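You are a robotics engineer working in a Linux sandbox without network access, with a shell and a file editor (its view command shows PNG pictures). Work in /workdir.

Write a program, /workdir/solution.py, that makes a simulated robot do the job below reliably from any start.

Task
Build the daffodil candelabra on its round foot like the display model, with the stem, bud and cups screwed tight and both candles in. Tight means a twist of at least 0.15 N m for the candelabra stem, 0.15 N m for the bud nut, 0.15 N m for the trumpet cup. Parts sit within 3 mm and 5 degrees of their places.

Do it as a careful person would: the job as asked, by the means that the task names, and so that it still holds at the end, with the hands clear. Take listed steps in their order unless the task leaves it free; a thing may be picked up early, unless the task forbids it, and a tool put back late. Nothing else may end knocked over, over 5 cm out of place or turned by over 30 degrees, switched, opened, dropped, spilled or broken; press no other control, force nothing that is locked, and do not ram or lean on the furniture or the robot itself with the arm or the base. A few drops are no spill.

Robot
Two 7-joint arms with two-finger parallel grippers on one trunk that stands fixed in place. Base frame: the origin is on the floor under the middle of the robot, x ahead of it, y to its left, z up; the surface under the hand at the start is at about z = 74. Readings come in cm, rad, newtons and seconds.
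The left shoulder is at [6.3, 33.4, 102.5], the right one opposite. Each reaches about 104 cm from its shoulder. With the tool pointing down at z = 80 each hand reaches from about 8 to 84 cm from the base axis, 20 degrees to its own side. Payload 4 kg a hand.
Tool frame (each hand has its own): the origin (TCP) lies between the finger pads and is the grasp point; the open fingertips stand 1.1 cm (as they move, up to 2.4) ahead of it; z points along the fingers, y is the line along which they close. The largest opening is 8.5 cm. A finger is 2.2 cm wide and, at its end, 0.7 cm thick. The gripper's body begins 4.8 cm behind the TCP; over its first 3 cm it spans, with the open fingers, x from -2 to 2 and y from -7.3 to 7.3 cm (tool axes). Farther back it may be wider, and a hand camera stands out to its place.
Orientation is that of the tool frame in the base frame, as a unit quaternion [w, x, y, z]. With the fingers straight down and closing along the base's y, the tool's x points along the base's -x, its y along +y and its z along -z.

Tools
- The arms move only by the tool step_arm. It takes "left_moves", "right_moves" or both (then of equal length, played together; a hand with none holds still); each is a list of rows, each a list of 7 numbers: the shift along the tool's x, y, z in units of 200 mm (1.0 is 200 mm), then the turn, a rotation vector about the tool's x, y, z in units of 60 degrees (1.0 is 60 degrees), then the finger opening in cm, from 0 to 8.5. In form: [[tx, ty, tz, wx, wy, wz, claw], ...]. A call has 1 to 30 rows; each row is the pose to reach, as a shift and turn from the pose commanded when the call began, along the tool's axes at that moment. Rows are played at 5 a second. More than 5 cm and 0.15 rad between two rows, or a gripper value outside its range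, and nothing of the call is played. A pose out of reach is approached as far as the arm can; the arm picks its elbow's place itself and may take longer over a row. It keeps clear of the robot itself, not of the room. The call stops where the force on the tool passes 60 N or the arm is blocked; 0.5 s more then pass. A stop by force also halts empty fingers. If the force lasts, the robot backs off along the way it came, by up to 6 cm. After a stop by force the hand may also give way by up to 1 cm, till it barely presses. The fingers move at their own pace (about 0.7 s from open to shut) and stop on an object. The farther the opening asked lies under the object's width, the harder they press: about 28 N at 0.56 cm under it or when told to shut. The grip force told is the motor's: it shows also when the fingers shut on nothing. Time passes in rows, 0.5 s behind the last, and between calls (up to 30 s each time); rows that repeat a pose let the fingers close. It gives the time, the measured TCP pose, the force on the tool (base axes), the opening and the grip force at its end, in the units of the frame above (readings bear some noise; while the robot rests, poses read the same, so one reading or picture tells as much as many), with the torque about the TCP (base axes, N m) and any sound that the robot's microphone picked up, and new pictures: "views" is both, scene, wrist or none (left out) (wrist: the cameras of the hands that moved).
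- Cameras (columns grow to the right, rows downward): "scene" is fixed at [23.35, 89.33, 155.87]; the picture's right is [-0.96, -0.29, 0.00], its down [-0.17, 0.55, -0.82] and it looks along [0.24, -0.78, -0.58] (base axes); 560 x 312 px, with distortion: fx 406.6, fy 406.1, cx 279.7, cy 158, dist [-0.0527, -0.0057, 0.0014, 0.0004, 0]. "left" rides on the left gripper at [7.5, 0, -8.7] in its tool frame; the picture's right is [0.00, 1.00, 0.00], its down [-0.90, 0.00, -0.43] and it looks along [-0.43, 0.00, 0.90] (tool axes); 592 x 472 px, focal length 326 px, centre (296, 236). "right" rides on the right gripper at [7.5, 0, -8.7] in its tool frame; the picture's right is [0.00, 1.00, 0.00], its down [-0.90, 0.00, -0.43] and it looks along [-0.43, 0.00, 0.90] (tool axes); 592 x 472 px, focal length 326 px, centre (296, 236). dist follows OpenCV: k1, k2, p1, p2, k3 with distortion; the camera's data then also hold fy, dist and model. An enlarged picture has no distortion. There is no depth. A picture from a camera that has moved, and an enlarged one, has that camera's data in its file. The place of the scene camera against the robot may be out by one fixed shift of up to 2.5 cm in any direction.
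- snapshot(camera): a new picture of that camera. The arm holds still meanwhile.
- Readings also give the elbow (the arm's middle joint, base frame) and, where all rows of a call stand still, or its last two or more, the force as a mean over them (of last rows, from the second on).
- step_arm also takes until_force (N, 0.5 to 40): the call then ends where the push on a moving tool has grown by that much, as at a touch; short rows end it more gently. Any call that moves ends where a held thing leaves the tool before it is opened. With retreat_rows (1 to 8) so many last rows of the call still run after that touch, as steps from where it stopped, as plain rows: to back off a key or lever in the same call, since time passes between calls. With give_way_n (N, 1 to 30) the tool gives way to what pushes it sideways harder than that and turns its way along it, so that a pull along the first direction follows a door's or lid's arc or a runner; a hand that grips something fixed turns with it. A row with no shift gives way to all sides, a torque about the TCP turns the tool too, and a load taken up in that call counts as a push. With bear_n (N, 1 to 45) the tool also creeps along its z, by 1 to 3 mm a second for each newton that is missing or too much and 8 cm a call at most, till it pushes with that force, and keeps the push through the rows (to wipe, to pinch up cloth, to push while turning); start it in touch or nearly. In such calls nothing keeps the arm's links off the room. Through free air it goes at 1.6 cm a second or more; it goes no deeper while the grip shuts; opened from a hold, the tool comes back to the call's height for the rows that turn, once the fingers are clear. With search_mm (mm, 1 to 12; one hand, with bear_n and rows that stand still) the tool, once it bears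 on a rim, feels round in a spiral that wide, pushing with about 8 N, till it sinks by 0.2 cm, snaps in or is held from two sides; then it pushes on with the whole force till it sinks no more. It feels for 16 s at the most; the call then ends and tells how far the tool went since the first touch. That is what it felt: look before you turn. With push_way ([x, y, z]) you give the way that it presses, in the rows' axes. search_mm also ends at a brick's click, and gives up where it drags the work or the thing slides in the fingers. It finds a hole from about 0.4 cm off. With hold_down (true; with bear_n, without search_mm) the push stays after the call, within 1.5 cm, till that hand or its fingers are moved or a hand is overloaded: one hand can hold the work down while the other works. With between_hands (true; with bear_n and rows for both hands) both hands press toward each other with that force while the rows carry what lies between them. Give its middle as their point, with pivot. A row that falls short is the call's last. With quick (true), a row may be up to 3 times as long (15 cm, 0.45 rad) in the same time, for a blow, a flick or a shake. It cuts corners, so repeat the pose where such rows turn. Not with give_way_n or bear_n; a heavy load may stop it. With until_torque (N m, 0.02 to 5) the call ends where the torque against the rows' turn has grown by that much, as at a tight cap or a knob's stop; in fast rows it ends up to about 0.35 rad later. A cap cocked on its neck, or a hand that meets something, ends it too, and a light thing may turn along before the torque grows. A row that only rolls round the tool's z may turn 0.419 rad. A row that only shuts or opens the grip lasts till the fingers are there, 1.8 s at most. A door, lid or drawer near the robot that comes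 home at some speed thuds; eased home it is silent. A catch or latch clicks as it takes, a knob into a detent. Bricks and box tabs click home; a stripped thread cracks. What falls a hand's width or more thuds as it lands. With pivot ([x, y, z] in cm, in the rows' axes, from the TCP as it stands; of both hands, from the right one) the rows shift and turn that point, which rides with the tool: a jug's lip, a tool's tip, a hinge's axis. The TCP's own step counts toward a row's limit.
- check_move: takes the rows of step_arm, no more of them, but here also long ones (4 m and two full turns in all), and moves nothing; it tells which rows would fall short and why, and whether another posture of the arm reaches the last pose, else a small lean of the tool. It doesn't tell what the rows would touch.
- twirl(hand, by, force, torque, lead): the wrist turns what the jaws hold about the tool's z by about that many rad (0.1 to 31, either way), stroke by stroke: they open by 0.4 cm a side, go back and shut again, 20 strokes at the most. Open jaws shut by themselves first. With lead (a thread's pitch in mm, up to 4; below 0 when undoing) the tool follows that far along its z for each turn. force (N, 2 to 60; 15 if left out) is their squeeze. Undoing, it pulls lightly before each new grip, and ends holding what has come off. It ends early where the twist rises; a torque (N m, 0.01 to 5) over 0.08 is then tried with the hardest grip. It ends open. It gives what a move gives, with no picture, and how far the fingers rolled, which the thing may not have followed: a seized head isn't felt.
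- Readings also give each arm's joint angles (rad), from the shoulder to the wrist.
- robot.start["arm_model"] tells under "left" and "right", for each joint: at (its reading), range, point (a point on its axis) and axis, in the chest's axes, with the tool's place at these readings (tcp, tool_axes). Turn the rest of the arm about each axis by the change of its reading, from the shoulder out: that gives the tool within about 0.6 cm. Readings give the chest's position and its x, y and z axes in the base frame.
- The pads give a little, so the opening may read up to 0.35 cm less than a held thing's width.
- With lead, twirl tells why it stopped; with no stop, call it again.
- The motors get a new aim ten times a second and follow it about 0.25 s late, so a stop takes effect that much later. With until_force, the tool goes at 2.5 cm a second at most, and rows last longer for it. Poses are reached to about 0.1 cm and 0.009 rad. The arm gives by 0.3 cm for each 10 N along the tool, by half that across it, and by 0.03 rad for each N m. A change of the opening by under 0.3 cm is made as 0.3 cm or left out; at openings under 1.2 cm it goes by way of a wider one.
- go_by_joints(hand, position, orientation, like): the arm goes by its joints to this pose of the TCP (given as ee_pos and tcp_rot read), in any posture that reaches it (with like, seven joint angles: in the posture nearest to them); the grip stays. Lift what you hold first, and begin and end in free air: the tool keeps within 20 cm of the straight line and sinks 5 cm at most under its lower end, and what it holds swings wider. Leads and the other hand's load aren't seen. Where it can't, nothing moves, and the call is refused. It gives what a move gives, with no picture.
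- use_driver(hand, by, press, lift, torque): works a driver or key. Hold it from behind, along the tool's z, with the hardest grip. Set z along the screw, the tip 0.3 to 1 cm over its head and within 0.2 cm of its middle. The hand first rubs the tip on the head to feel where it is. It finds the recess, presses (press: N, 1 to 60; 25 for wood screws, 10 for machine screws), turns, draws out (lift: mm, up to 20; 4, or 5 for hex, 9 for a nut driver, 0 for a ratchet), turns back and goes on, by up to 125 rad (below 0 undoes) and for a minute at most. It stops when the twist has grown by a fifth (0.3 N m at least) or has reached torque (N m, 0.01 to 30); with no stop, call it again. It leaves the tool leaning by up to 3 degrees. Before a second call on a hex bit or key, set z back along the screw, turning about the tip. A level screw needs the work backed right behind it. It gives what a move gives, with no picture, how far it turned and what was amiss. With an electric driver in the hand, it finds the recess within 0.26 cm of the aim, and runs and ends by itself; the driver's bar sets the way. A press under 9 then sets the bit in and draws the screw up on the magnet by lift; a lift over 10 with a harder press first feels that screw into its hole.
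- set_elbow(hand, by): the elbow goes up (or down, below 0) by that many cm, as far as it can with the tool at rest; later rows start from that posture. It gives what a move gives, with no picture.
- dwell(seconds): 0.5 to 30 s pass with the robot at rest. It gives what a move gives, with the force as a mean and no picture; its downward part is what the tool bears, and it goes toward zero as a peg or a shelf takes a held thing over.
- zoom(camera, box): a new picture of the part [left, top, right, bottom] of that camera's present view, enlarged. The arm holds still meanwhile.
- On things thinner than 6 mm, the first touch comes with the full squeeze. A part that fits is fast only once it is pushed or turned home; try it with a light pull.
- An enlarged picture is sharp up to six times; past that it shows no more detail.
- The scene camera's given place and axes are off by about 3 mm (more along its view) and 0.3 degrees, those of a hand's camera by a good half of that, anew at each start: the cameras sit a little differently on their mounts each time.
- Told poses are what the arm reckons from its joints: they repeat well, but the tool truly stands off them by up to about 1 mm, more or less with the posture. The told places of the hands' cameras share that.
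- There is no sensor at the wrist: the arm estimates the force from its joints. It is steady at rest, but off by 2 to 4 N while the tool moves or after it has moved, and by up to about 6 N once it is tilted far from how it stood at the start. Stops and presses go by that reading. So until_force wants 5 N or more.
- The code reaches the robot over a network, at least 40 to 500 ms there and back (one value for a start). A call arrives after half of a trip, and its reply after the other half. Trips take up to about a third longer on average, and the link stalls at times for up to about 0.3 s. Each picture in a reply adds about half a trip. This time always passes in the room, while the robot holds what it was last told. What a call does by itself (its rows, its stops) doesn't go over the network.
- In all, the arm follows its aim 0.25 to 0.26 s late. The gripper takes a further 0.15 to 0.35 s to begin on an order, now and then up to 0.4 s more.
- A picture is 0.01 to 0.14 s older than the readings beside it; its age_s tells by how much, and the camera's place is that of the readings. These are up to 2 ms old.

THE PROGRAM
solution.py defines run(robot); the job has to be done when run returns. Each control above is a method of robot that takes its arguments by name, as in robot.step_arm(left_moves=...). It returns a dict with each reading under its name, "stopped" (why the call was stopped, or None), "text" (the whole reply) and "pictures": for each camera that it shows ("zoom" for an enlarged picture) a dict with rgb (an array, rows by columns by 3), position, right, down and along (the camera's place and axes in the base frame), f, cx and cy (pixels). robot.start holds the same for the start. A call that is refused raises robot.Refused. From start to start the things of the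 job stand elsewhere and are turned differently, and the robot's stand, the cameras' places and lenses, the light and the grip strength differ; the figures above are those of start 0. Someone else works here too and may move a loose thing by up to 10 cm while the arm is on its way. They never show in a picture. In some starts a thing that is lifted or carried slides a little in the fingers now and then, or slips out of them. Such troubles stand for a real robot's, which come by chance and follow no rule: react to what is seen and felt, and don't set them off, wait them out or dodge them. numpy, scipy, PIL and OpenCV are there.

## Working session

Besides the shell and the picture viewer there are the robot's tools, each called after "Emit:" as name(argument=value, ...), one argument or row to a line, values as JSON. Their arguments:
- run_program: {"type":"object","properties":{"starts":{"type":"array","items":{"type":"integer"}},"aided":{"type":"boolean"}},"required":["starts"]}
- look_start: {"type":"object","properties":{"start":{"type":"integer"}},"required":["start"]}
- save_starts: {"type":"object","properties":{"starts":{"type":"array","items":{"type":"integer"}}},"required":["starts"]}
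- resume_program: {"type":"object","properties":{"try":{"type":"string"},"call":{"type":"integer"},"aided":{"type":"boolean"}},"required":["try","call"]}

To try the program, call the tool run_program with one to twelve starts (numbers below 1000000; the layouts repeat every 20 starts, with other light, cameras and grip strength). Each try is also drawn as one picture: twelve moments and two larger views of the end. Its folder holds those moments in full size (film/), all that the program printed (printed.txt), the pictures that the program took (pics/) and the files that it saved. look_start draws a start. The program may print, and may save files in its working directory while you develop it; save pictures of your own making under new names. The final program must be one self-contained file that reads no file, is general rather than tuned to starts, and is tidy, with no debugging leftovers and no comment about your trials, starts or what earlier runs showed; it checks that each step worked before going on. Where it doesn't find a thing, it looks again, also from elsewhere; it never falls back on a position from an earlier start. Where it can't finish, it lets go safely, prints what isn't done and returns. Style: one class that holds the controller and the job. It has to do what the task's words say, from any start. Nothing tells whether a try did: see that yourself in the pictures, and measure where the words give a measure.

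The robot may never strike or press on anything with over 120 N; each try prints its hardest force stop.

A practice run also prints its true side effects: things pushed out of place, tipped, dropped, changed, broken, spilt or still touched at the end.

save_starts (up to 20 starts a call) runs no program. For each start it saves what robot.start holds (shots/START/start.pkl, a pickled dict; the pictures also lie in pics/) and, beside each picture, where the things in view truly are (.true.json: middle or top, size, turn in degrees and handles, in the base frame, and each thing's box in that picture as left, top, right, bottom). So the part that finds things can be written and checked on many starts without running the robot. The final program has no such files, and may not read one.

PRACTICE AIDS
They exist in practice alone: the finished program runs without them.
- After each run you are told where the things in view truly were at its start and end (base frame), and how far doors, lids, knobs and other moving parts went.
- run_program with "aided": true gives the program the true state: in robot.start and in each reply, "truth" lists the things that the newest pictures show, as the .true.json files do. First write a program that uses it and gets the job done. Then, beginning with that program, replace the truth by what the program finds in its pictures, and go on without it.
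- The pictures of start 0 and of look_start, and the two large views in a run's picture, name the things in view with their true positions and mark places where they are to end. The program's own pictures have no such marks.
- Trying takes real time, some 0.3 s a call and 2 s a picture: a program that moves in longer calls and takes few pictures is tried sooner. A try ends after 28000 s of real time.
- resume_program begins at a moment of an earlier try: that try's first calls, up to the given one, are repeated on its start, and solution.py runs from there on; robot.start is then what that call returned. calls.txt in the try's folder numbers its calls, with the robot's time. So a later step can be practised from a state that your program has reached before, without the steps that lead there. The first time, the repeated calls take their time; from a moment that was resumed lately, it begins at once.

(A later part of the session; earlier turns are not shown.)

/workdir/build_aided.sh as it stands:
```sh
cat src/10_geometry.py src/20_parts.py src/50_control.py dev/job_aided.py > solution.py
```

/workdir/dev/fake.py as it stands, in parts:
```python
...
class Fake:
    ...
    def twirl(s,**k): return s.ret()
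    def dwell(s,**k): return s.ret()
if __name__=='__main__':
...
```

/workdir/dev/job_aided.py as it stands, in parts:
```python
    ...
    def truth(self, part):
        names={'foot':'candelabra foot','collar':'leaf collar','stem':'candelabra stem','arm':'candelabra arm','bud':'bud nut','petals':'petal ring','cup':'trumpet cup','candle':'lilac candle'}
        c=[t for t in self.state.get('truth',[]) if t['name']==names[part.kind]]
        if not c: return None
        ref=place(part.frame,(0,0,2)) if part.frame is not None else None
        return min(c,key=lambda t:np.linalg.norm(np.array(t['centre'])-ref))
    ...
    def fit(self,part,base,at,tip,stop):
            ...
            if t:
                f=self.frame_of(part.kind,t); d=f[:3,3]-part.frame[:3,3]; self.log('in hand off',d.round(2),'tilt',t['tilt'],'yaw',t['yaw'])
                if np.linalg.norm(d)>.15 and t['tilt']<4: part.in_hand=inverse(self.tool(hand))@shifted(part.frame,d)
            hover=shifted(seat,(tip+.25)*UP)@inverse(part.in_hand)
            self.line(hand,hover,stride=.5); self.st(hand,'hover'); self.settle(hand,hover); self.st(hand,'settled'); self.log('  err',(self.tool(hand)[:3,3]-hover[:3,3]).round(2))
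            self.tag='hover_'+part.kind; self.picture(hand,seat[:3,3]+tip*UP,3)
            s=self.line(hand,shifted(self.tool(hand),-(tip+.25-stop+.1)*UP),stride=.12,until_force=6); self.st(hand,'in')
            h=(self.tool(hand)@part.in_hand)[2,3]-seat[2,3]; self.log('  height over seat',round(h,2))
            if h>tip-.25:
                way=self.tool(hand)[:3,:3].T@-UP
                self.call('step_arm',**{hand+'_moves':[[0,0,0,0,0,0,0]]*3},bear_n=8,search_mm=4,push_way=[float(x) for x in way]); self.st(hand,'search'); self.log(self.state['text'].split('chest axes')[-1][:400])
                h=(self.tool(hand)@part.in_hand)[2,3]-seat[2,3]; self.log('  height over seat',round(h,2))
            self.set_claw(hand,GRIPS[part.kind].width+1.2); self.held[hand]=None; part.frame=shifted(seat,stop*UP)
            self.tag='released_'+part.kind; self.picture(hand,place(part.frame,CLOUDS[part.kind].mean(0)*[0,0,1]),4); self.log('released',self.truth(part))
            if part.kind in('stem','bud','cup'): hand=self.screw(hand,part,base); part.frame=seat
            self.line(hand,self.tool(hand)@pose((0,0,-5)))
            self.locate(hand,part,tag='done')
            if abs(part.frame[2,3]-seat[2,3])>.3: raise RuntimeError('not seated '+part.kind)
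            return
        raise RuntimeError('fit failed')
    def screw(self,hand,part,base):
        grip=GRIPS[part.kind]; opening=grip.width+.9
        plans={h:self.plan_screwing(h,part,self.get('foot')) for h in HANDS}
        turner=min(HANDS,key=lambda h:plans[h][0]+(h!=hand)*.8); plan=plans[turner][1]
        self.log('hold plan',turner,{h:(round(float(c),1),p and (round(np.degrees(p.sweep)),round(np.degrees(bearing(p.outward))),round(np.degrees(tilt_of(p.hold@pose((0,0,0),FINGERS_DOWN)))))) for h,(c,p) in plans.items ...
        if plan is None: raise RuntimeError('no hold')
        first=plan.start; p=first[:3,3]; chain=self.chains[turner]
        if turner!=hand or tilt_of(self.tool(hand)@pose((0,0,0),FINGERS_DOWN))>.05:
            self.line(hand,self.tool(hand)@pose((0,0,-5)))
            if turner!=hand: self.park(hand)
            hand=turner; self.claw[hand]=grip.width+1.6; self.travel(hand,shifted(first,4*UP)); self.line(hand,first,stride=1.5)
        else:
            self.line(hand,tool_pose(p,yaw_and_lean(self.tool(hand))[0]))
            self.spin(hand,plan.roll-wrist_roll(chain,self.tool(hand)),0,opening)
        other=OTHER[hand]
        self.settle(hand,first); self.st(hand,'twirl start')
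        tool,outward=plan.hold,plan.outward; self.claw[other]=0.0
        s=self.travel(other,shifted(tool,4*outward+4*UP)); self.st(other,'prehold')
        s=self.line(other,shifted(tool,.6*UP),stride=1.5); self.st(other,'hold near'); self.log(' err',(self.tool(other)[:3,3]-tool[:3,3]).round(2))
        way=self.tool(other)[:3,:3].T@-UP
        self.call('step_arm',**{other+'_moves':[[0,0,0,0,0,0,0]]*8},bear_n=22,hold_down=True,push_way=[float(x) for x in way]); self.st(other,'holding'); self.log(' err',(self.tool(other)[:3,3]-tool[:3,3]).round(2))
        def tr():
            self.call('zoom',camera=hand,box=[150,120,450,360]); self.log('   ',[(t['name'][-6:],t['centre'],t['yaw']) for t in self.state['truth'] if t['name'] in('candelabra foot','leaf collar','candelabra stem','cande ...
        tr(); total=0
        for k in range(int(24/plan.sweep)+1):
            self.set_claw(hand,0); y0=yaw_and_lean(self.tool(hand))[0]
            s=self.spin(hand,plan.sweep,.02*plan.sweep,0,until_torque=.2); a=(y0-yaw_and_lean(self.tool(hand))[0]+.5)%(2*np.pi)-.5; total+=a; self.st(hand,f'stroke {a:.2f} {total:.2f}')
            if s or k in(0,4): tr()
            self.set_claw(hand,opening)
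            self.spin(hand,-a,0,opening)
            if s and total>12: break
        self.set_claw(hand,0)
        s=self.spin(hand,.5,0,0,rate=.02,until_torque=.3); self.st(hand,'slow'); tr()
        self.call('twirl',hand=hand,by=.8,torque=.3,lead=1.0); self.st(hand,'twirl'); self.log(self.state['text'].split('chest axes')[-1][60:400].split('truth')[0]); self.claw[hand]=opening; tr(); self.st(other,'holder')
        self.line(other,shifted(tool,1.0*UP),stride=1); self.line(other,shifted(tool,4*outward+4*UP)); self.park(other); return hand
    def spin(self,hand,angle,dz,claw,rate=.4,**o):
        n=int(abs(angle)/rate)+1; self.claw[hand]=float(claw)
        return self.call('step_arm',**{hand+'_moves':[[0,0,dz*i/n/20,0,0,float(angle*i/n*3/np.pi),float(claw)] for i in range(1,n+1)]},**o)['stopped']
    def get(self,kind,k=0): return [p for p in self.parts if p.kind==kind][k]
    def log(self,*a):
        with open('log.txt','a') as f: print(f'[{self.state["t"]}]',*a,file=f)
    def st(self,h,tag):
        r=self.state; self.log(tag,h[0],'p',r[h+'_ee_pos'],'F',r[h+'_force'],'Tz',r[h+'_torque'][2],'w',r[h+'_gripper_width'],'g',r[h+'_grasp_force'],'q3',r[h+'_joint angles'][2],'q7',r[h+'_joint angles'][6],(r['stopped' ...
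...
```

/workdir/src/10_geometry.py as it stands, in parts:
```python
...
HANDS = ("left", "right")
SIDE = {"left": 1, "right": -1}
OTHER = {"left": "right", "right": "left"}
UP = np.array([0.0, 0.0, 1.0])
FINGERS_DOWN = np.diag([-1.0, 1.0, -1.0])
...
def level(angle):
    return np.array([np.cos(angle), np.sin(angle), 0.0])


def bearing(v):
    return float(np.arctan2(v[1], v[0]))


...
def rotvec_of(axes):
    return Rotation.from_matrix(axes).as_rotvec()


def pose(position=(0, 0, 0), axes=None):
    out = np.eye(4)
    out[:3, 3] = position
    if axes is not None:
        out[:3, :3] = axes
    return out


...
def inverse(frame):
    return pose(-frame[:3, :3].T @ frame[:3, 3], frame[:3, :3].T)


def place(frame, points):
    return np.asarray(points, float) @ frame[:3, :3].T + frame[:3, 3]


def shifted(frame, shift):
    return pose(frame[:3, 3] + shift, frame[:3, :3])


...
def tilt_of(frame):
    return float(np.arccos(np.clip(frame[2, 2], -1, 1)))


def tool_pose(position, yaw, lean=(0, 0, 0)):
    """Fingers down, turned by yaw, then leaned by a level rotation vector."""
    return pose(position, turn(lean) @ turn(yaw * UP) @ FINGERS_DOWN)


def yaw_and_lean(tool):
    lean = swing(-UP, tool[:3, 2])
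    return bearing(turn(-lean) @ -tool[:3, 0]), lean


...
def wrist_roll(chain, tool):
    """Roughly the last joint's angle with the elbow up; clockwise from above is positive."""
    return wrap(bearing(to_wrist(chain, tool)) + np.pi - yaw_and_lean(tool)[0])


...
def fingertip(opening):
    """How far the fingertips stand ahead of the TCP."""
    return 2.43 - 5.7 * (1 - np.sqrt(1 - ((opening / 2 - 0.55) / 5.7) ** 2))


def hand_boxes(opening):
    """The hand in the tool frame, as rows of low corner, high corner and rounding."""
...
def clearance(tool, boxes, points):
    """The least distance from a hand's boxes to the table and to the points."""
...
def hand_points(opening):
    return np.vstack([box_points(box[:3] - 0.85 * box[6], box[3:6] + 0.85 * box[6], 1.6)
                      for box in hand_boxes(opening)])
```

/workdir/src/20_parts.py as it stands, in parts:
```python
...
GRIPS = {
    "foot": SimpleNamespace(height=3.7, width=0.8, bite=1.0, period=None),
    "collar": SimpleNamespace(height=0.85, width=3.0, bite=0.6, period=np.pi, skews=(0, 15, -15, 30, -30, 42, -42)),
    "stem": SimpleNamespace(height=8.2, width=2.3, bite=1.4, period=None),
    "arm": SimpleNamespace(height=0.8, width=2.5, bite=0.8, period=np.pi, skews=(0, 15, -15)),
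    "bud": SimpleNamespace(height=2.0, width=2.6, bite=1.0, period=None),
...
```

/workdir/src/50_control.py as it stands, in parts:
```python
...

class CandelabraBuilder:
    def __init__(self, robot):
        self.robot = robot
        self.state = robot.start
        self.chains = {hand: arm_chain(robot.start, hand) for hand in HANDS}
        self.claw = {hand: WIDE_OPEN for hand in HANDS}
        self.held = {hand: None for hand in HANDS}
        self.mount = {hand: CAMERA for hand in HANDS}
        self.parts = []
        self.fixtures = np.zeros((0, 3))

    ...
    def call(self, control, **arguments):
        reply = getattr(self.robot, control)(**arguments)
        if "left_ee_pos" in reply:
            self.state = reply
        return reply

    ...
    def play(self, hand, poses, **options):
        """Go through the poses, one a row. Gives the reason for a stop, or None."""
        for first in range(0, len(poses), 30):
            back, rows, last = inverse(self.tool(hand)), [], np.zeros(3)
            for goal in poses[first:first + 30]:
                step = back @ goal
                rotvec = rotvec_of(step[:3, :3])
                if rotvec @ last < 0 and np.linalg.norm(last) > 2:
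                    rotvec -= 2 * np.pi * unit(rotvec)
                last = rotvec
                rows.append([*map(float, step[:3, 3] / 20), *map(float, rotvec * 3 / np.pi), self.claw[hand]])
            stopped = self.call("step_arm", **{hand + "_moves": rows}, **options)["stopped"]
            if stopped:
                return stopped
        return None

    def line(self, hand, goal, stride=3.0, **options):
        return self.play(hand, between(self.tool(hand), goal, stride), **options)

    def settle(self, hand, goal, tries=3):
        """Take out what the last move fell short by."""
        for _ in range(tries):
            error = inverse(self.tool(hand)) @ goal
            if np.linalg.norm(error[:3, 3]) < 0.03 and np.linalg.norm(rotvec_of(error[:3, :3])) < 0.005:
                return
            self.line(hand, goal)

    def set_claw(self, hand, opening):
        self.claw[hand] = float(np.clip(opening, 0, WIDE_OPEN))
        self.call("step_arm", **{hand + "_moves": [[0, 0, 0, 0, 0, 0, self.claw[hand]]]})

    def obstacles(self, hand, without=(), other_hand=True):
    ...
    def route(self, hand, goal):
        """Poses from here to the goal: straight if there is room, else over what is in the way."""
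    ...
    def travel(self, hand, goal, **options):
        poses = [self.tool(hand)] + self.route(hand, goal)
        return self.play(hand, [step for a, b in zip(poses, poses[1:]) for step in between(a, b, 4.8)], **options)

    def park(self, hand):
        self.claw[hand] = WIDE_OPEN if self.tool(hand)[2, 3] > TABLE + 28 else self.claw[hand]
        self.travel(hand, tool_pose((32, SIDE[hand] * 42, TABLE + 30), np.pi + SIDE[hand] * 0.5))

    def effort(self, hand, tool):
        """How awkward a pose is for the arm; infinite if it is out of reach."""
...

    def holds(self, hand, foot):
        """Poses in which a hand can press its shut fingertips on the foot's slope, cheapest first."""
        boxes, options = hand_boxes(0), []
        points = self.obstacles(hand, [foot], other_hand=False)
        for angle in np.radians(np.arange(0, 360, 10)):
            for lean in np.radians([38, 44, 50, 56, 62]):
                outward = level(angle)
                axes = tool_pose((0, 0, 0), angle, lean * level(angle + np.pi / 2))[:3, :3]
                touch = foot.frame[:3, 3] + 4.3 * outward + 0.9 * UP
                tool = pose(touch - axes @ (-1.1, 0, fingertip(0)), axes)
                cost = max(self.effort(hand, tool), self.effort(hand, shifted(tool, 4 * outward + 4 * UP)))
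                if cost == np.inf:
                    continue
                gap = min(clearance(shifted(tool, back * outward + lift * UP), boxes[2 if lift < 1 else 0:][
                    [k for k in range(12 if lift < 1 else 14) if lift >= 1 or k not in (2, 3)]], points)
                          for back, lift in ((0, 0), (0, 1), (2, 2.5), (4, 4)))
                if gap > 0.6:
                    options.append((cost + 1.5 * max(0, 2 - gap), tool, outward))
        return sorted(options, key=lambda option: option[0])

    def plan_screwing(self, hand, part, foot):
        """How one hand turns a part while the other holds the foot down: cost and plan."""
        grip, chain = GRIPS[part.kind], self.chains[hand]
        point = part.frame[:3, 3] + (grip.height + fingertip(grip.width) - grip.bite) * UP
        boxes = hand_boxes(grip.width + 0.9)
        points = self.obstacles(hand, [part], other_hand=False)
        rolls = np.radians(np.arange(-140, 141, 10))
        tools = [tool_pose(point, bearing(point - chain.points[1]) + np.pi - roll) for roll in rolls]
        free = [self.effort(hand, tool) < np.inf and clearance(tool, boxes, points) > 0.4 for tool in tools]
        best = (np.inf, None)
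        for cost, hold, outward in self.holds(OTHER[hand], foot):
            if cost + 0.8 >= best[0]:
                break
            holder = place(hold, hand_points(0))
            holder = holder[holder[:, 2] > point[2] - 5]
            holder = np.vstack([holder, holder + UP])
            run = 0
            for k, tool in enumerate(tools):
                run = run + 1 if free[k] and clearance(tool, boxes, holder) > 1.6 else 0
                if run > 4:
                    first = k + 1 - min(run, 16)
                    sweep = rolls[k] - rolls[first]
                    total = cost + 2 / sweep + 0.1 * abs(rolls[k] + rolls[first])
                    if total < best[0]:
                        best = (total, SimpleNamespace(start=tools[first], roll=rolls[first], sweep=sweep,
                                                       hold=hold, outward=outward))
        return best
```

View /workdir/runs/007_start1/film.png

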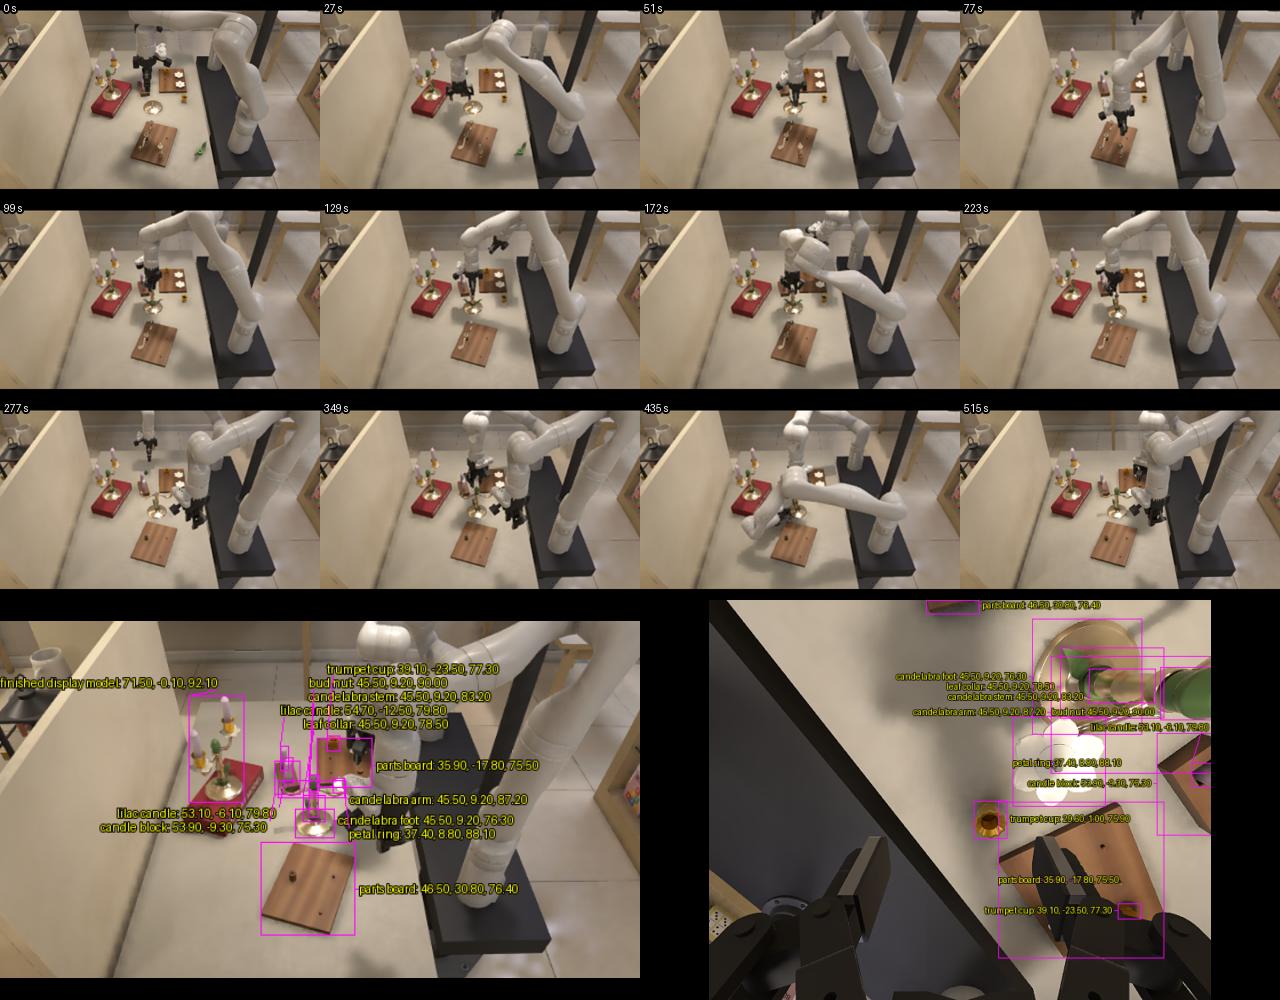

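```bash
cd /workdir; sed -n '/hold plan/,/holder/p' runs/007_start2/log.txt | head -30 | cut -c1-200; echo; sed -n '/hold plan/,/holder/p' runs/007_start7/log.txt | head -36| cut -c1-200
```

```text
[87.8] hold plan left {'left': (2.2, (150, -70, 62)), 'right': (2.4, (150, -110, 62))}
[94.8] twirl start l p [51.43, 13.47, 87.32] F [1.0, -1.4, -0.4] Tz -0.13 w 3.25 g 0.1 q3 0.939 q7 -0.827 
[100.7] prehold r p [54.67, 4.21, 80.93] F [0.5, 2.6, 4.0] Tz 0.28 w 0.0 g 33.6 q3 -0.953 q7 1.861 
[102.1] hold near r p [53.43, 7.79, 77.51] F [-1.3, 2.6, 3.2] Tz 0.05 w 0.0 g 33.9 q3 -0.949 q7 1.88 
[102.1]  err [ 0.01 -0.06  0.56]
[104.3] holding r p [53.5, 7.74, 77.12] F [-3.8, -1.2, 22.2] Tz 0.26 w 0.0 g 32.0 q3 -0.955 q7 1.894 
[104.3]  err [ 0.08 -0.11  0.17]
[104.3]     [('a foot', [51.4, 13.4, 76.3], -180.0), ('collar', [51.4, 13.4, 78.5], -180.0), ('a stem', [51.4, 13.4, 83.6], -118.0)] [51.4, 13.4, 83.6] -118.0
[108.0] stroke 2.63 2.63 l p [51.39, 13.36, 87.3] F [-2.3, -2.0, -0.1] Tz -0.12 w 2.2 g 41.0 q3 -1.093 q7 0.55 
[108.0]     [('a foot', [51.4, 13.4, 76.3], 180.0), ('collar', [51.5, 13.4, 78.5], 180.0), ('a stem', [51.4, 13.4, 83.5], 91.0)] [51.4, 13.4, 83.5] 91.0
[115.3] stroke 2.63 5.25 l p [51.4, 13.45, 87.18] F [-1.5, -2.5, 0.6] Tz 0.04 w 2.23 g 41.8 q3 -1.094 q7 0.539 
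[124.5] stroke 2.62 7.87 l p [51.42, 13.49, 87.16] F [-1.2, 0.5, -0.8] Tz -0.03 w 2.15 g 41.6 q3 -1.084 q7 0.536 
[132.7] stroke 2.63 10.50 l p [51.47, 13.48, 87.13] F [-2.9, 0.8, 0.5] Tz -0.02 w 2.2 g 41.6 q3 -1.091 q7 0.538 
[140.2] stroke 2.62 13.12 l p [51.51, 13.59, 87.11] F [-3.3, -0.5, -1.3] Tz -0.19 w 2.2 g 41.9 q3 -1.086 q7 0.532 
[140.2]     [('a foot', [51.5, 13.5, 76.4], 178.0), ('collar', [51.6, 13.6, 78.5], 178.0), ('a stem', [51.5, 13.5, 83.3], -150.0)] [51.5, 13.5, 83.3] -150.0
[147.8] stroke 2.62 15.73 l p [51.53, 13.72, 87.0] F [-1.0, 1.5, -0.8] Tz 0.0 w 2.15 g 41.8 q3 -1.082 q7 0.525 
[154.8] stroke 2.62 18.35 l p [51.53, 13.65, 86.99] F [-2.6, 2.8, -0.7] Tz -0.05 w 2.23 g 41.7 q3 -1.084 q7 0.525 
[162.0] stroke 0.64 18.99 l p [51.43, 13.54, 86.93] F [1.7, -0.7, -0.2] Tz -0.14 w 2.23 g 42.0 q3 0.44 q7 -0.51 in row 3 (left hand): the torque grew by the amount asked; the
[162.0]     [('a foot', [51.5, 13.6, 76.3], 178.0), ('collar', [51.6, 13.6, 78.5], 178.0), ('a stem', [51.5, 13.6, 83.2], -119.0)] [51.5, 13.6, 83.2] -119.0
[168.9] slow l p [51.41, 13.49, 86.92] F [2.3, -1.6, 0.6] Tz 0.06 w 2.2 g 41.4 q3 0.892 q7 -0.737 in row 9 (left hand): the torque grew by the amount asked; the
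[168.9]     [('a foot', [51.5, 13.6, 76.3], 178.0), ('collar', [51.6, 13.6, 78.5], 178.0), ('a stem', [51.5, 13.6, 83.2], -127.0)] [51.5, 13.6, 83.2] -127.0
[180.7] twirl l p [51.4, 13.48, 86.92] F [1.4, -0.3, 0.2] Tz -0.03 w 3.36 g 0.1 q3 0.853 q7 -0.654 t at the wrist rose to the torque asked for
[180.7] , 1.0]]
fingers rolled: 0.017
strokes: 2
stopped: the twist at the wrist rose to the torque asked for
[180.7]     [('a foot', [51.6, 13.6, 76.3], 178.0), ('collar', [51.6, 13.6, 78.5], 177.0), ('a stem', [51.6, 13.6, 83.2], -127.0)] [51.6, 13.6, 83.2] -127.0
[180.7] holder r p [53.58, 7.87, 77.11] F [-1.7, 0.8, 21.7] Tz 0.31 w 0.0 g 32.0 q3 -0.955 q7 1.895 t at the wrist rose to the torque asked for
[279.1] hold plan right {'left': (2.2, (150, -70, 62)), 'right': (2.4, (150, -110, 62))}
[289.9] twirl start r p [51.66, 13.62, 91.5] F [-0.8, 2.0, 1.3] Tz 0.18 w 4.23 g 0.1 q3 -0.709 q7 1.147 

[104.6] hold plan left {'left': (3.1, (150, -70, 62)), 'right': (2.6, (150, 70, 62))}
[115.5] twirl start l p [45.1, -1.56, 87.32] F [0.7, 0.4, 0.8] Tz 0.04 w 3.93 g 0.0 q3 0.424 q7 -1.133 
[121.4] prehold r p [48.51, -11.01, 80.88] F [-1.4, -1.7, 0.5] Tz -0.11 w 0.0 g 26.6 q3 -1.011 q7 1.918 
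[122.9] hold near r p [46.95, -7.07, 77.61] F [0.4, -1.3, 1.3] Tz 0.11 w 0.0 g 26.8 q3 -0.993 q7 1.923 
[122.9]  err [-0.07  0.08  0.66]
[125.1] holding r p [46.99, -7.15, 77.15] F [-0.4, -3.2, 20.7] Tz 0.22 w 0.0 g 23.1 q3 -0.993 q7 1.932 
[125.1]  err [-0.03 -0.    0.2 ]
[125.1]     [('a foot', [45.0, -1.6, 76.3], -29.0), ('collar', [45.0, -1.6, 78.5], 0.0), ('a stem', [45.0, -1.6, 83.6], -149.0)] [45.0, -1.6, 83.6] -149.0
[130.0] stroke 2.62 2.62 l p [44.96, -1.64, 87.29] F [-1.6, 0.3, 2.6] Tz 0.07 w 2.24 g 32.8 q3 -1.018 q7 0.623 
[130.0]     [('a foot', [45.0, -1.6, 76.3], -29.0), ('collar', [45.0, -1.7, 78.5], 0.0), ('a stem', [45.0, -1.6, 83.5], 61.0)] [45.0, -1.6, 83.5] 61.0
[138.7] stroke 2.63 5.25 l p [44.98, -1.64, 87.2] F [-3.0, 0.1, -0.3] Tz 0.04 w 2.24 g 33.3 q3 -1.023 q7 0.628 
[146.3] stroke 2.62 7.87 l p [45.07, -1.42, 87.17] F [-0.9, 4.3, -0.1] Tz 0.01 w 2.24 g 32.8 q3 -1.018 q7 0.609 
[155.2] stroke 2.62 10.49 l p [45.06, -1.41, 87.13] F [-0.5, 5.6, 1.5] Tz 0.13 w 2.24 g 32.9 q3 -1.018 q7 0.609 
[163.7] stroke 2.62 13.11 l p [45.1, -1.33, 87.06] F [-1.3, 6.2, 1.6] Tz 0.05 w 2.24 g 32.4 q3 -1.016 q7 0.6 
[163.7]     [('a foot', [45.0, -1.3, 76.4], -31.0), ('collar', [45.0, -1.4, 78.5], -5.0), ('a stem', [45.1, -1.4, 83.4], -179.0)] [45.1, -1.4, 83.4] -179.0
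[174.0] stroke 2.61 15.73 l p [45.11, -1.27, 87.02] F [0.3, 5.9, 0.7] Tz 0.02 w 2.24 g 32.7 q3 -1.014 q7 0.595 
[182.8] stroke 2.62 18.35 l p [45.16, -1.2, 87.07] F [0.8, 7.4, 3.8] Tz 0.03 w 2.24 g 33.3 q3 -1.019 q7 0.593 
[190.3] stroke 0.69 19.04 l p [44.96, -1.07, 86.94] F [1.2, 3.3, -1.1] Tz 0.13 w 2.24 g 32.2 q3 0.44 q7 -0.461 in row 3 (left hand): the torque grew by the amount asked; the
[190.3]     [('a foot', [45.2, -1.1, 76.3], -35.0), ('collar', [45.3, -1.1, 78.5], -9.0), ('a stem', [45.2, -1.1, 83.2], -155.0)] [45.2, -1.1, 83.2] -155.0
[202.8] slow l p [44.98, -1.0, 86.98] F [0.6, 6.4, 0.7] Tz 0.26 w 2.24 g 32.8 q3 0.803 q7 -0.449 
[202.8]     [('a foot', [45.5, -0.8, 76.4], -39.0), ('collar', [45.5, -0.9, 78.5], -13.0), ('a stem', [45.5, -0.9, 83.2], -167.0)] [45.5, -0.9, 83.2] -167.0
[218.0] twirl l p [45.15, -0.03, 87.15] F [0.1, -0.6, -0.1] Tz 0.0 w 3.41 g 0.1 q3 0.419 q7 -0.061 
[218.0] , 1.0]]
fingers rolled: 0.803
strokes: 2
[218.0]     [('a foot', [46.4, -0.4, 76.3], -51.0), ('collar', [46.4, -0.5, 78.5], -25.0), ('a stem', [46.4, -0.4, 83.2], 179.0)] [46.4, -0.4, 83.2] 179.0
[218.0] holder r p [47.39, -7.65, 76.08] F [0.2, -10.2, 22.2] Tz -0.14 w 0.0 g 26.0 q3 -0.983 q7 1.943 
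[324.6] hold plan right {'left': (2.9, (150, 130, 56)), 'right': (2.9, (150, -130, 62))}
[335.3] twirl start r p [46.22, 0.19, 91.58] F [1.4, -1.4, -1.3] Tz 0.25 w 4.16 g 0.1 q3 -0.962 q7 0.894 
[338.9] Traceback (most recent call last):
  File "solution.py", line 796, in run
    try: b.job(); print('done')
         ~~~~~^^
  File "solution.py", line 780, in job
    self.fit(bud,stem,(0,0,10.0),.8,.38)
    ~~~~~~~~^^^^^^^^^^^^^^^^^^^^^^^^^^^^
```

```bash
cd /workdir; sed -n '/hold plan/,/holder/p' runs/007_start11/log.txt | grep -v -E 'prehold|near|err' | cut -c1-200; tail -3 runs/007_start11/log.txt >/dev/null; grep -n 'located' runs/007_start11/log.txt | tail -2
```

```text
[94.6] hold plan left {'left': (2.9, (150, -60, 62)), 'right': (2.6, (150, -110, 62))}
[101.2] twirl start l p [34.73, 6.85, 87.31] F [-2.1, -0.9, 2.0] Tz -0.04 w 3.25 g 0.1 q3 0.986 q7 -0.761 
[111.2] holding r p [37.57, 1.62, 77.14] F [0.8, -4.4, 21.9] Tz 0.36 w 0.0 g 26.3 q3 -0.883 q7 2.119 
[111.2]     [('a foot', [34.7, 6.8, 76.3], -78.0), ('collar', [34.8, 6.8, 78.5], 0.0), ('a stem', [34.7, 6.8, 83.6], -118.0)] [34.7, 6.8, 83.6] -118.0
[115.2] stroke 2.62 2.62 l p [34.77, 6.88, 87.29] F [-1.6, 1.4, 0.7] Tz -0.02 w 2.24 g 35.7 q3 -1.061 q7 0.522 
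[115.2]     [('a foot', [34.7, 6.8, 76.3], -78.0), ('collar', [34.8, 6.8, 78.5], 0.0), ('a stem', [34.7, 6.8, 83.5], 92.0)] [34.7, 6.8, 83.5] 92.0
[122.9] stroke 2.62 5.24 l p [34.78, 6.91, 87.17] F [-1.8, 2.9, 0.7] Tz -0.21 w 2.24 g 36.3 q3 -1.058 q7 0.518 
[132.0] stroke 2.62 7.86 l p [34.74, 6.88, 87.16] F [-1.3, 5.5, -0.6] Tz -0.15 w 2.24 g 35.6 q3 -1.054 q7 0.524 
[140.9] stroke 2.61 10.48 l p [34.77, 6.9, 87.1] F [-0.8, 5.0, 0.5] Tz -0.19 w 2.24 g 35.4 q3 -1.052 q7 0.51 
[148.5] stroke 2.62 13.10 l p [34.78, 6.9, 87.03] F [-3.3, 2.2, -0.1] Tz -0.13 w 2.24 g 36.3 q3 -1.056 q7 0.511 
[148.5]     [('a foot', [34.7, 6.9, 76.3], -78.0), ('collar', [34.8, 6.8, 78.5], 0.0), ('a stem', [34.7, 6.9, 83.3], -149.0)] [34.7, 6.9, 83.3] -149.0
[156.5] stroke 2.62 15.72 l p [34.77, 6.9, 87.0] F [-3.2, 3.7, 0.7] Tz -0.01 w 2.24 g 35.8 q3 -1.058 q7 0.503 
[164.8] stroke 2.61 18.33 l p [34.75, 6.91, 86.93] F [-1.1, 4.9, 0.4] Tz -0.06 w 2.24 g 35.9 q3 -1.054 q7 0.499 
[171.6] stroke 0.81 19.15 l p [34.74, 6.85, 86.92] F [-0.5, 0.4, 1.8] Tz -0.07 w 2.24 g 35.2 q3 0.358 q7 -0.361 in row 4 (left hand): the torque grew by the amount asked; the
[171.6]     [('a foot', [34.7, 6.9, 76.3], -78.0), ('collar', [34.8, 6.8, 78.5], 0.0), ('a stem', [34.7, 6.9, 83.2], -113.0)] [34.7, 6.9, 83.2] -113.0
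[181.0] slow l p [34.67, 6.81, 86.95] F [-1.0, 1.8, -0.3] Tz -0.18 w 2.24 g 35.3 q3 0.885 q7 -0.576 in row 15 (left hand): the torque grew by the amount asked; th
[181.0]     [('a foot', [34.7, 6.9, 76.3], -78.0), ('collar', [34.8, 6.8, 78.5], 0.0), ('a stem', [34.7, 6.9, 83.2], -126.0)] [34.7, 6.9, 83.2] -126.0
[193.0] twirl l p [34.63, 6.8, 86.92] F [-1.9, 1.3, -0.1] Tz -0.11 w 3.39 g 0.0 q3 0.798 q7 -0.38 t at the wrist rose to the torque asked for
[193.0] , 1.0]]
fingers rolled: 0.017
strokes: 2
stopped: the twist at the wrist rose to the torque asked for
[193.0]     [('a foot', [34.7, 6.9, 76.3], -78.0), ('collar', [34.8, 6.8, 78.5], 0.0), ('a stem', [34.7, 6.9, 83.2], -126.0)] [34.7, 6.9, 83.2] -126.0
[193.0] holder r p [37.6, 1.64, 77.14] F [1.4, -3.6, 21.6] Tz 0.41 w 0.0 g 25.4 q3 -0.883 q7 2.119 t at the wrist rose to the torque asked for
[303.2] hold plan left {'left': (2.9, (150, -60, 62)), 'right': (2.6, (150, -110, 62))}
[315.2] twirl start l p [34.76, 6.84, 91.54] F [-1.3, 0.2, -0.6] Tz -0.01 w 4.17 g 0.1 q3 0.248 q7 -1.285 
[325.2] holding r p [37.66, 1.59, 77.1] F [2.6, -2.8, 21.2] Tz 0.56 w 0.0 g 26.4 q3 -0.876 q7 2.131 
[325.2]     [('a foot', [34.6, 6.8, 76.3], -76.0), ('collar', [34.6, 6.8, 78.5], 2.0), ('ra arm', [34.6, 6.9, 87.1], 3.0), ('a stem', [34.6, 6.8, 83.2], -124.0)] [34.6, 6.8, 90.5] 81.0
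[329.4] stroke 2.63 2.63 l p [34.61, 6.89, 91.45] F [-5.4, -1.4, 1.3] Tz -0.1 w 2.55 g 35.1 q3 -1.464 q7 0.339 
[329.4]     [('a foot', [34.6, 7.0, 76.3], -78.0), ('collar', [34.7, 7.0, 78.5], 1.0), ('ra arm', [34.6, 7.0, 87.1], 1.0), ('a stem', [34.6, 7.0, 83.2], -125.0)] [34.7, 7.0, 90.5] -70.0
[337.6] stroke 2.62 5.25 l p [34.68, 6.98, 91.43] F [-2.6, 5.1, -0.6] Tz -0.06 w 2.59 g 35.6 q3 -1.456 q7 0.325 
[347.5] stroke 2.62 7.87 l p [34.68, 6.97, 91.36] F [-3.6, 4.4, 1.5] Tz -0.01 w 2.59 g 36.1 q3 -1.45 q7 0.326 
[354.8] stroke 0.97 8.83 l p [34.58, 6.99, 91.35] F [-1.8, 2.3, 0.5] Tz 0.0 w 2.59 g 35.8 q3 -0.206 q7 -0.534 in row 3 (left hand): the torque grew by the amount asked; the
[354.8]     [('a foot', [34.6, 7.0, 76.3], -78.0), ('collar', [34.7, 7.0, 78.5], 1.0), ('ra arm', [34.6, 7.0, 87.1], 1.0), ('a stem', [34.6, 7.0, 83.2], -125.0)] [34.6, 7.0, 90.4] -66.0
[361.3] stroke 2.62 11.45 l p [34.65, 7.03, 91.31] F [-1.3, 4.0, 0.9] Tz -0.02 w 2.59 g 35.3 q3 -1.47 q7 0.298 
[361.3]     [('a foot', [34.6, 7.0, 76.3], -78.0), ('collar', [34.7, 7.0, 78.5], 1.0), ('ra arm', [34.6, 7.0, 87.1], 1.0), ('a stem', [34.6, 7.0, 83.2], -125.0)] [34.6, 7.0, 90.3] 144.0
[370.6] stroke 2.61 14.07 l p [34.68, 7.04, 91.27] F [-1.1, 2.7, -0.1] Tz 0.0 w 2.59 g 36.1 q3 -1.466 q7 0.295 in row 7 (left hand): the torque grew by the amount asked; the
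[370.6]     [('a foot', [34.6, 7.0, 76.3], -78.0), ('collar', [34.7, 7.0, 78.5], 1.0), ('ra arm', [34.6, 7.0, 87.1], 1.0), ('a stem', [34.6, 7.0, 83.2], -125.0)] [34.6, 7.0, 90.3] -6.0
[381.6] slow l p [34.64, 6.99, 91.26] F [-3.3, -1.8, 1.3] Tz -0.12 w 2.55 g 35.8 q3 0.419 q7 -0.721 
[381.6]     [('a foot', [34.6, 7.0, 76.3], -78.0), ('collar', [34.7, 7.0, 78.5], 1.0), ('ra arm', [34.6, 7.0, 87.1], 1.0), ('a stem', [34.6, 7.0, 83.2], -125.0)] [34.6, 7.0, 90.2] -34.0
[387.7] twirl l p [34.61, 6.95, 91.25] F [0.5, 0.2, 1.3] Tz 0.0 w 3.85 g 0.1 q3 0.106 q7 -0.077 
[387.7] , 1.0]]
fingers rolled: 0.803
strokes: 1
[387.7]     [('a foot', [34.6, 7.0, 76.3], -78.0), ('collar', [34.7, 7.0, 78.5], 1.0), ('ra arm', [34.6, 7.0, 87.1], 1.0), ('a stem', [34.6, 7.0, 83.2], -125.0)] [34.6, 7.0, 90.2] -80.0
[387.7] holder r p [37.59, 1.68, 77.12] F [2.9, -2.1, 22.9] Tz 0.57 w 0.0 g 25.8 q3 -0.876 q7 2.133 
81:[273.8] located stem ([34.7, 6.9, 83.2], -126.0, 0)
118:[400.1] located bud ([34.6, 7.0, 90.2], -80.0, 0)
```

```bash
cd /workdir; python3 - <<'E'
s=open('src/50_control.py').read()
# stop a chunked move that fell short
s=s.replace('''            if stopped:
                return stopped
        return None
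''','''            if stopped:
                return stopped
            miss = inverse(self.tool(hand)) @ goal
            if np.linalg.norm(miss[:3, 3]) > 1.0 or np.linalg.norm(rotvec_of(miss[:3, :3])) > 0.06:
                return "fell short"
        return None
''')
a=s.index("    def holds("); b=s.index("    def plan_screwing")
s=s[:a]+'''    def holds(self, hand, foot):
        """Poses in which a hand can press both fingertips on the foot's slope, cheapest first."""
        boxes, options = hand_boxes(HOLD_OPENING), []
        points = self.obstacles(hand, [foot], other_hand=False)
        for angle in np.radians(np.arange(-10, 121, 10)) * SIDE[hand]:
            for lean in np.radians([38, 44, 50, 56, 62]):
                outward = level(angle)
                axes = tool_pose((0, 0, 0), angle, lean * level(angle + np.pi / 2))[:3, :3]
                touch = foot.frame[:3, 3] + 3.5 * outward + 0.9 * UP
                tool = pose(touch - axes @ (-1.1, 0, fingertip(HOLD_OPENING)), axes)
                cost = max(self.effort(hand, tool), self.effort(hand, shifted(tool, 4 * outward + 4 * UP)))
                if cost == np.inf:
                    continue
                gap = min([clearance(tool, boxes[[2, 3, 6, 7, 8, 9, 10, 11, 12, 13]], points)]
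                          + [clearance(shifted(tool, back * outward + lift * UP), boxes, points)
                             for back, lift in ((0, 0.8), (2, 2.5), (4, 4))])
                if gap > 0.5:
                    options.append((cost + 1.5 * max(0, 2 - gap), tool, outward))
        return sorted(options, key=lambda option: option[0])

'''+s[b:]
s=s.replace("holder = place(hold, hand_points(0))","holder = place(hold, hand_points(HOLD_OPENING))")
s=s.replace("\n\nclass CandelabraBuilder","\nHOLD_OPENING = 5.0\n\n\nclass CandelabraBuilder",1).replace("]]))\n\nHOLD","]]))\nHOLD")
open('src/50_control.py','w').write(s)
s=open('dev/job_aided.py').read()
a=s.index("    def screw("); b=s.index("    def spin(")
s=s[:a]+'''    def screw(self,hand,part,base):
        grip=GRIPS[part.kind]; opening=grip.width+.9
        plans={h:self.plan_screwing(h,part,self.get('foot')) for h in HANDS}
        turner=min(HANDS,key=lambda h:plans[h][0]+(h!=hand)*.8); plan=plans[turner][1]
        self.log('hold plan',turner,{h:(round(float(c),1),p and (round(np.degrees(p.sweep)),round(np.degrees(bearing(p.outward))),round(np.degrees(tilt_of(p.hold@pose((0,0,0),FINGERS_DOWN)))))) for h,(c,p) in plans.items()})
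        if plan is None: raise RuntimeError('no hold')
        first=plan.start; p=first[:3,3]; chain=self.chains[turner]
        if turner!=hand or tilt_of(self.tool(hand)@pose((0,0,0),FINGERS_DOWN))>.05:
            self.line(hand,self.tool(hand)@pose((0,0,-5)))
            if turner!=hand: self.park(hand)
            hand=turner; self.claw[hand]=grip.width+1.6; self.travel(hand,shifted(first,4*UP)); self.line(hand,first,stride=1.5)
        else:
            self.line(hand,tool_pose(p,yaw_and_lean(self.tool(hand))[0]))
            self.spin(hand,plan.roll-wrist_roll(chain,self.tool(hand)),0,opening)
        other=OTHER[hand]
        self.settle(hand,first,1); self.st(hand,'twirl start')
        def tr():
            self.call('zoom',camera=hand,box=[150,120,450,360]); self.log('   ',[(t['name'][-4:],t['centre'],t['yaw'],t['tilt']) for t in self.state['truth'] if t['name'] in('candelabra foot','leaf collar','candelabra stem','candelabra arm','petal ring') and np.linalg.norm(np.array(t['centre'][:2])-p[:2])<9 and (t['centre'][2]>85 or t['name'][-4:] not in(' arm','ring'))],(self.truth(part) or {}).get('centre'),(self.truth(part) or {}).get('yaw'))
        tr(); total=0; goal={'stem':2.7,'bud':4.4,'cup':2.5}[part.kind]*2*np.pi
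        while total<goal:
            a=min(2.8,goal-total+.01); n=int(a/.4)+1; dz=a*.018
            rows=[[0]*7]+[[0,0,dz*i/n/20,0,0,float(a*i/n*3/np.pi),0] for i in range(1,n+1)]+[[0,0,dz/20,0,0,float(a*3/np.pi),opening]]+[[0,0,dz/20,0,0,float(a*i/n*3/np.pi),opening] for i in range(n-1,-1,-1)]
            self.call('step_arm',**{hand+'_moves':rows}); total+=a; self.st(hand,f'free {total:.2f}')
        self.claw[hand]=opening; tr()
        foot=self.get('foot'); t=self.truth(foot); d=np.r_[np.array(t['centre'][:2])-foot.frame[:2,3],0] if t else np.zeros(3)
        tool,outward=shifted(plan.hold,d),plan.outward; self.claw[other]=HOLD_OPENING
        back=inverse(self.tool(other)); route=self.route(other,shifted(tool,4*outward+4*UP))
        try:
            r=self.robot.check_move(**{other+'_moves':[[*map(float,(back@g)[:3,3]/20),*map(float,rotvec_of((back@g)[:3,:3])*3/np.pi),5.0] for g in route[::-2][::-1][:30]]}); self.log('CHECK',{k:v for k,v in r.items() if k!='truth'})
        except Exception as e: self.log('CHECK',repr(e))
        s=self.travel(other,shifted(tool,4*outward+4*UP)); self.st(other,'prehold')
        if s: raise RuntimeError('holder '+s)
        s=self.line(other,shifted(tool,.6*UP),stride=1.5); self.st(other,'hold near')
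        way=self.tool(other)[:3,:3].T@-UP
        self.call('step_arm',**{other+'_moves':[[0,0,0,0,0,0,HOLD_OPENING]]*8},bear_n=25,hold_down=True,push_way=[float(x) for x in way]); self.st(other,'holding'); self.log(' err',(self.tool(other)[:3,3]-tool[:3,3]).round(2))
        tr(); stops=0
        for k in range(int(16/plan.sweep)+2):
            self.set_claw(hand,0); y0=yaw_and_lean(self.tool(hand))[0]; t0=self.state[hand+'_torque'][2]
            s=self.spin(hand,plan.sweep,.018*plan.sweep,0,rate=.1,until_torque=.4); a=(y0-yaw_and_lean(self.tool(hand))[0]+.5)%(2*np.pi)-.5; total+=a; self.st(hand,f'stroke {a:.2f} {total:.2f} T0 {t0}')
            tr(); self.set_claw(hand,opening); self.st(hand,'  opened')
            self.spin(hand,-a,0,opening)
            stops=stops+1 if s else 0
            if stops==2: break
        self.st(other,'holder')
        self.line(other,shifted(tool,1.0*UP),stride=1); self.line(other,shifted(tool,4*outward+4*UP)); self.park(other); return hand
'''+s[b:]
s=s.replace("self.fit(bud,stem,(0,0,10.0),.8,.38)","self.fit(bud,stem,(0,0,10.0),.8,.55)").replace("if h>tip-.25:","if h>tip-.25 and part.kind not in('bud','cup'):")
s=s.replace("if abs(part.frame[2,3]-seat[2,3])>.3: raise RuntimeError('not seated '+part.kind)","self.log('SEAT ERR',part.kind,(part.frame[:3,3]-seat[:3,3]).round(2))\n            if abs(part.frame[2,3]-seat[2,3])>.6: raise RuntimeError('not seated '+part.kind)")
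open('dev/job_aided.py','w').write(s)
s=open('dev/fake.py').read()
s=s.replace("    def dwell(","    def check_move(s,**k): return {}\n    def dwell(")
open('dev/fake.py','w').write(s)
E
sh build_aided.sh; export OMP_NUM_THREADS=1 OPENBLAS_NUM_THREADS=1; (python3 dev/fake.py 3 1 2 > /tmp/fa.txt) & python3 dev/fake.py 7 9 11 > /tmp/fb.txt; wait; grep -hE '^[0-9]|hold' /tmp/fa.txt /tmp/fb.txt
```

```text
3 ok 827.3 45
[66.6] hold plan left {'left': (4.8, (60, -80, 56)), 'right': (inf, None)}
[269.8] hold plan right {'left': (3.5, (150, -80, 56)), 'right': (3.5, (150, 80, 56))}
[485.0] hold plan right {'left': (3.2, (150, -90, 50)), 'right': (3.5, (150, 80, 56))}
[632.3] hold plan right {'left': (3.2, (150, -90, 50)), 'right': (3.5, (150, 80, 56))}
1 ok 831.1 60
[71.4] hold plan right {'left': (inf, None), 'right': (4.8, (90, 50, 62))}
[276.3] hold plan right {'left': (inf, None), 'right': (3.3, (150, 80, 56))}
[497.7] hold plan right {'left': (inf, None), 'right': (3.0, (150, 90, 50))}
[642.8] hold plan right {'left': (inf, None), 'right': (3.0, (150, 90, 50))}
2 ok 825.4 47
[69.0] hold plan left {'left': (3.6, (90, -80, 62)), 'right': (4.1, (90, 70, 62))}
[256.4] hold plan right {'left': (2.7, (150, -90, 56)), 'right': (3.2, (150, 80, 56))}
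[478.9] hold plan left {'left': (2.6, (150, -90, 50)), 'right': (2.8, (150, 90, 50))}
[625.0] hold plan left {'left': (2.6, (150, -90, 50)), 'right': (inf, None)}
7 ok 827.3 70
[69.2] hold plan left {'left': (4.4, (90, -70, 62)), 'right': (4.3, (90, 80, 62))}
[256.7] hold plan right {'left': (3.5, (150, -80, 56)), 'right': (3.4, (150, 80, 56))}
[480.6] hold plan left {'left': (3.5, (150, -80, 56)), 'right': (3.2, (150, 90, 50))}
[633.1] hold plan right {'left': (3.5, (150, -80, 56)), 'right': (3.2, (150, 90, 50))}
9 ok 830.6 39
[68.6] hold plan left {'left': (4.8, (90, -20, 62)), 'right': (5.1, (90, 50, 62))}
[271.5] hold plan right {'left': (4.4, (150, -30, 62)), 'right': (4.4, (150, 60, 56))}
[492.2] hold plan right {'left': (5.2, (90, -60, 50)), 'right': (4.4, (150, 60, 56))}
[640.9] hold plan right {'left': (4.5, (150, -60, 44)), 'right': (4.2, (150, 70, 44))}
11 ok 831.7 31
[68.8] hold plan left {'left': (4.7, (90, -30, 62)), 'right': (4.9, (90, 20, 62))}
[266.4] hold plan left {'left': (4.2, (150, -30, 62)), 'right': (4.4, (150, 60, 56))}
[489.3] hold plan right {'left': (4.1, (150, -70, 50)), 'right': (4.4, (150, 60, 56))}
[638.8] hold plan right {'left': (4.0, (150, -70, 44)), 'right': (4.3, (150, 70, 44))}
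```

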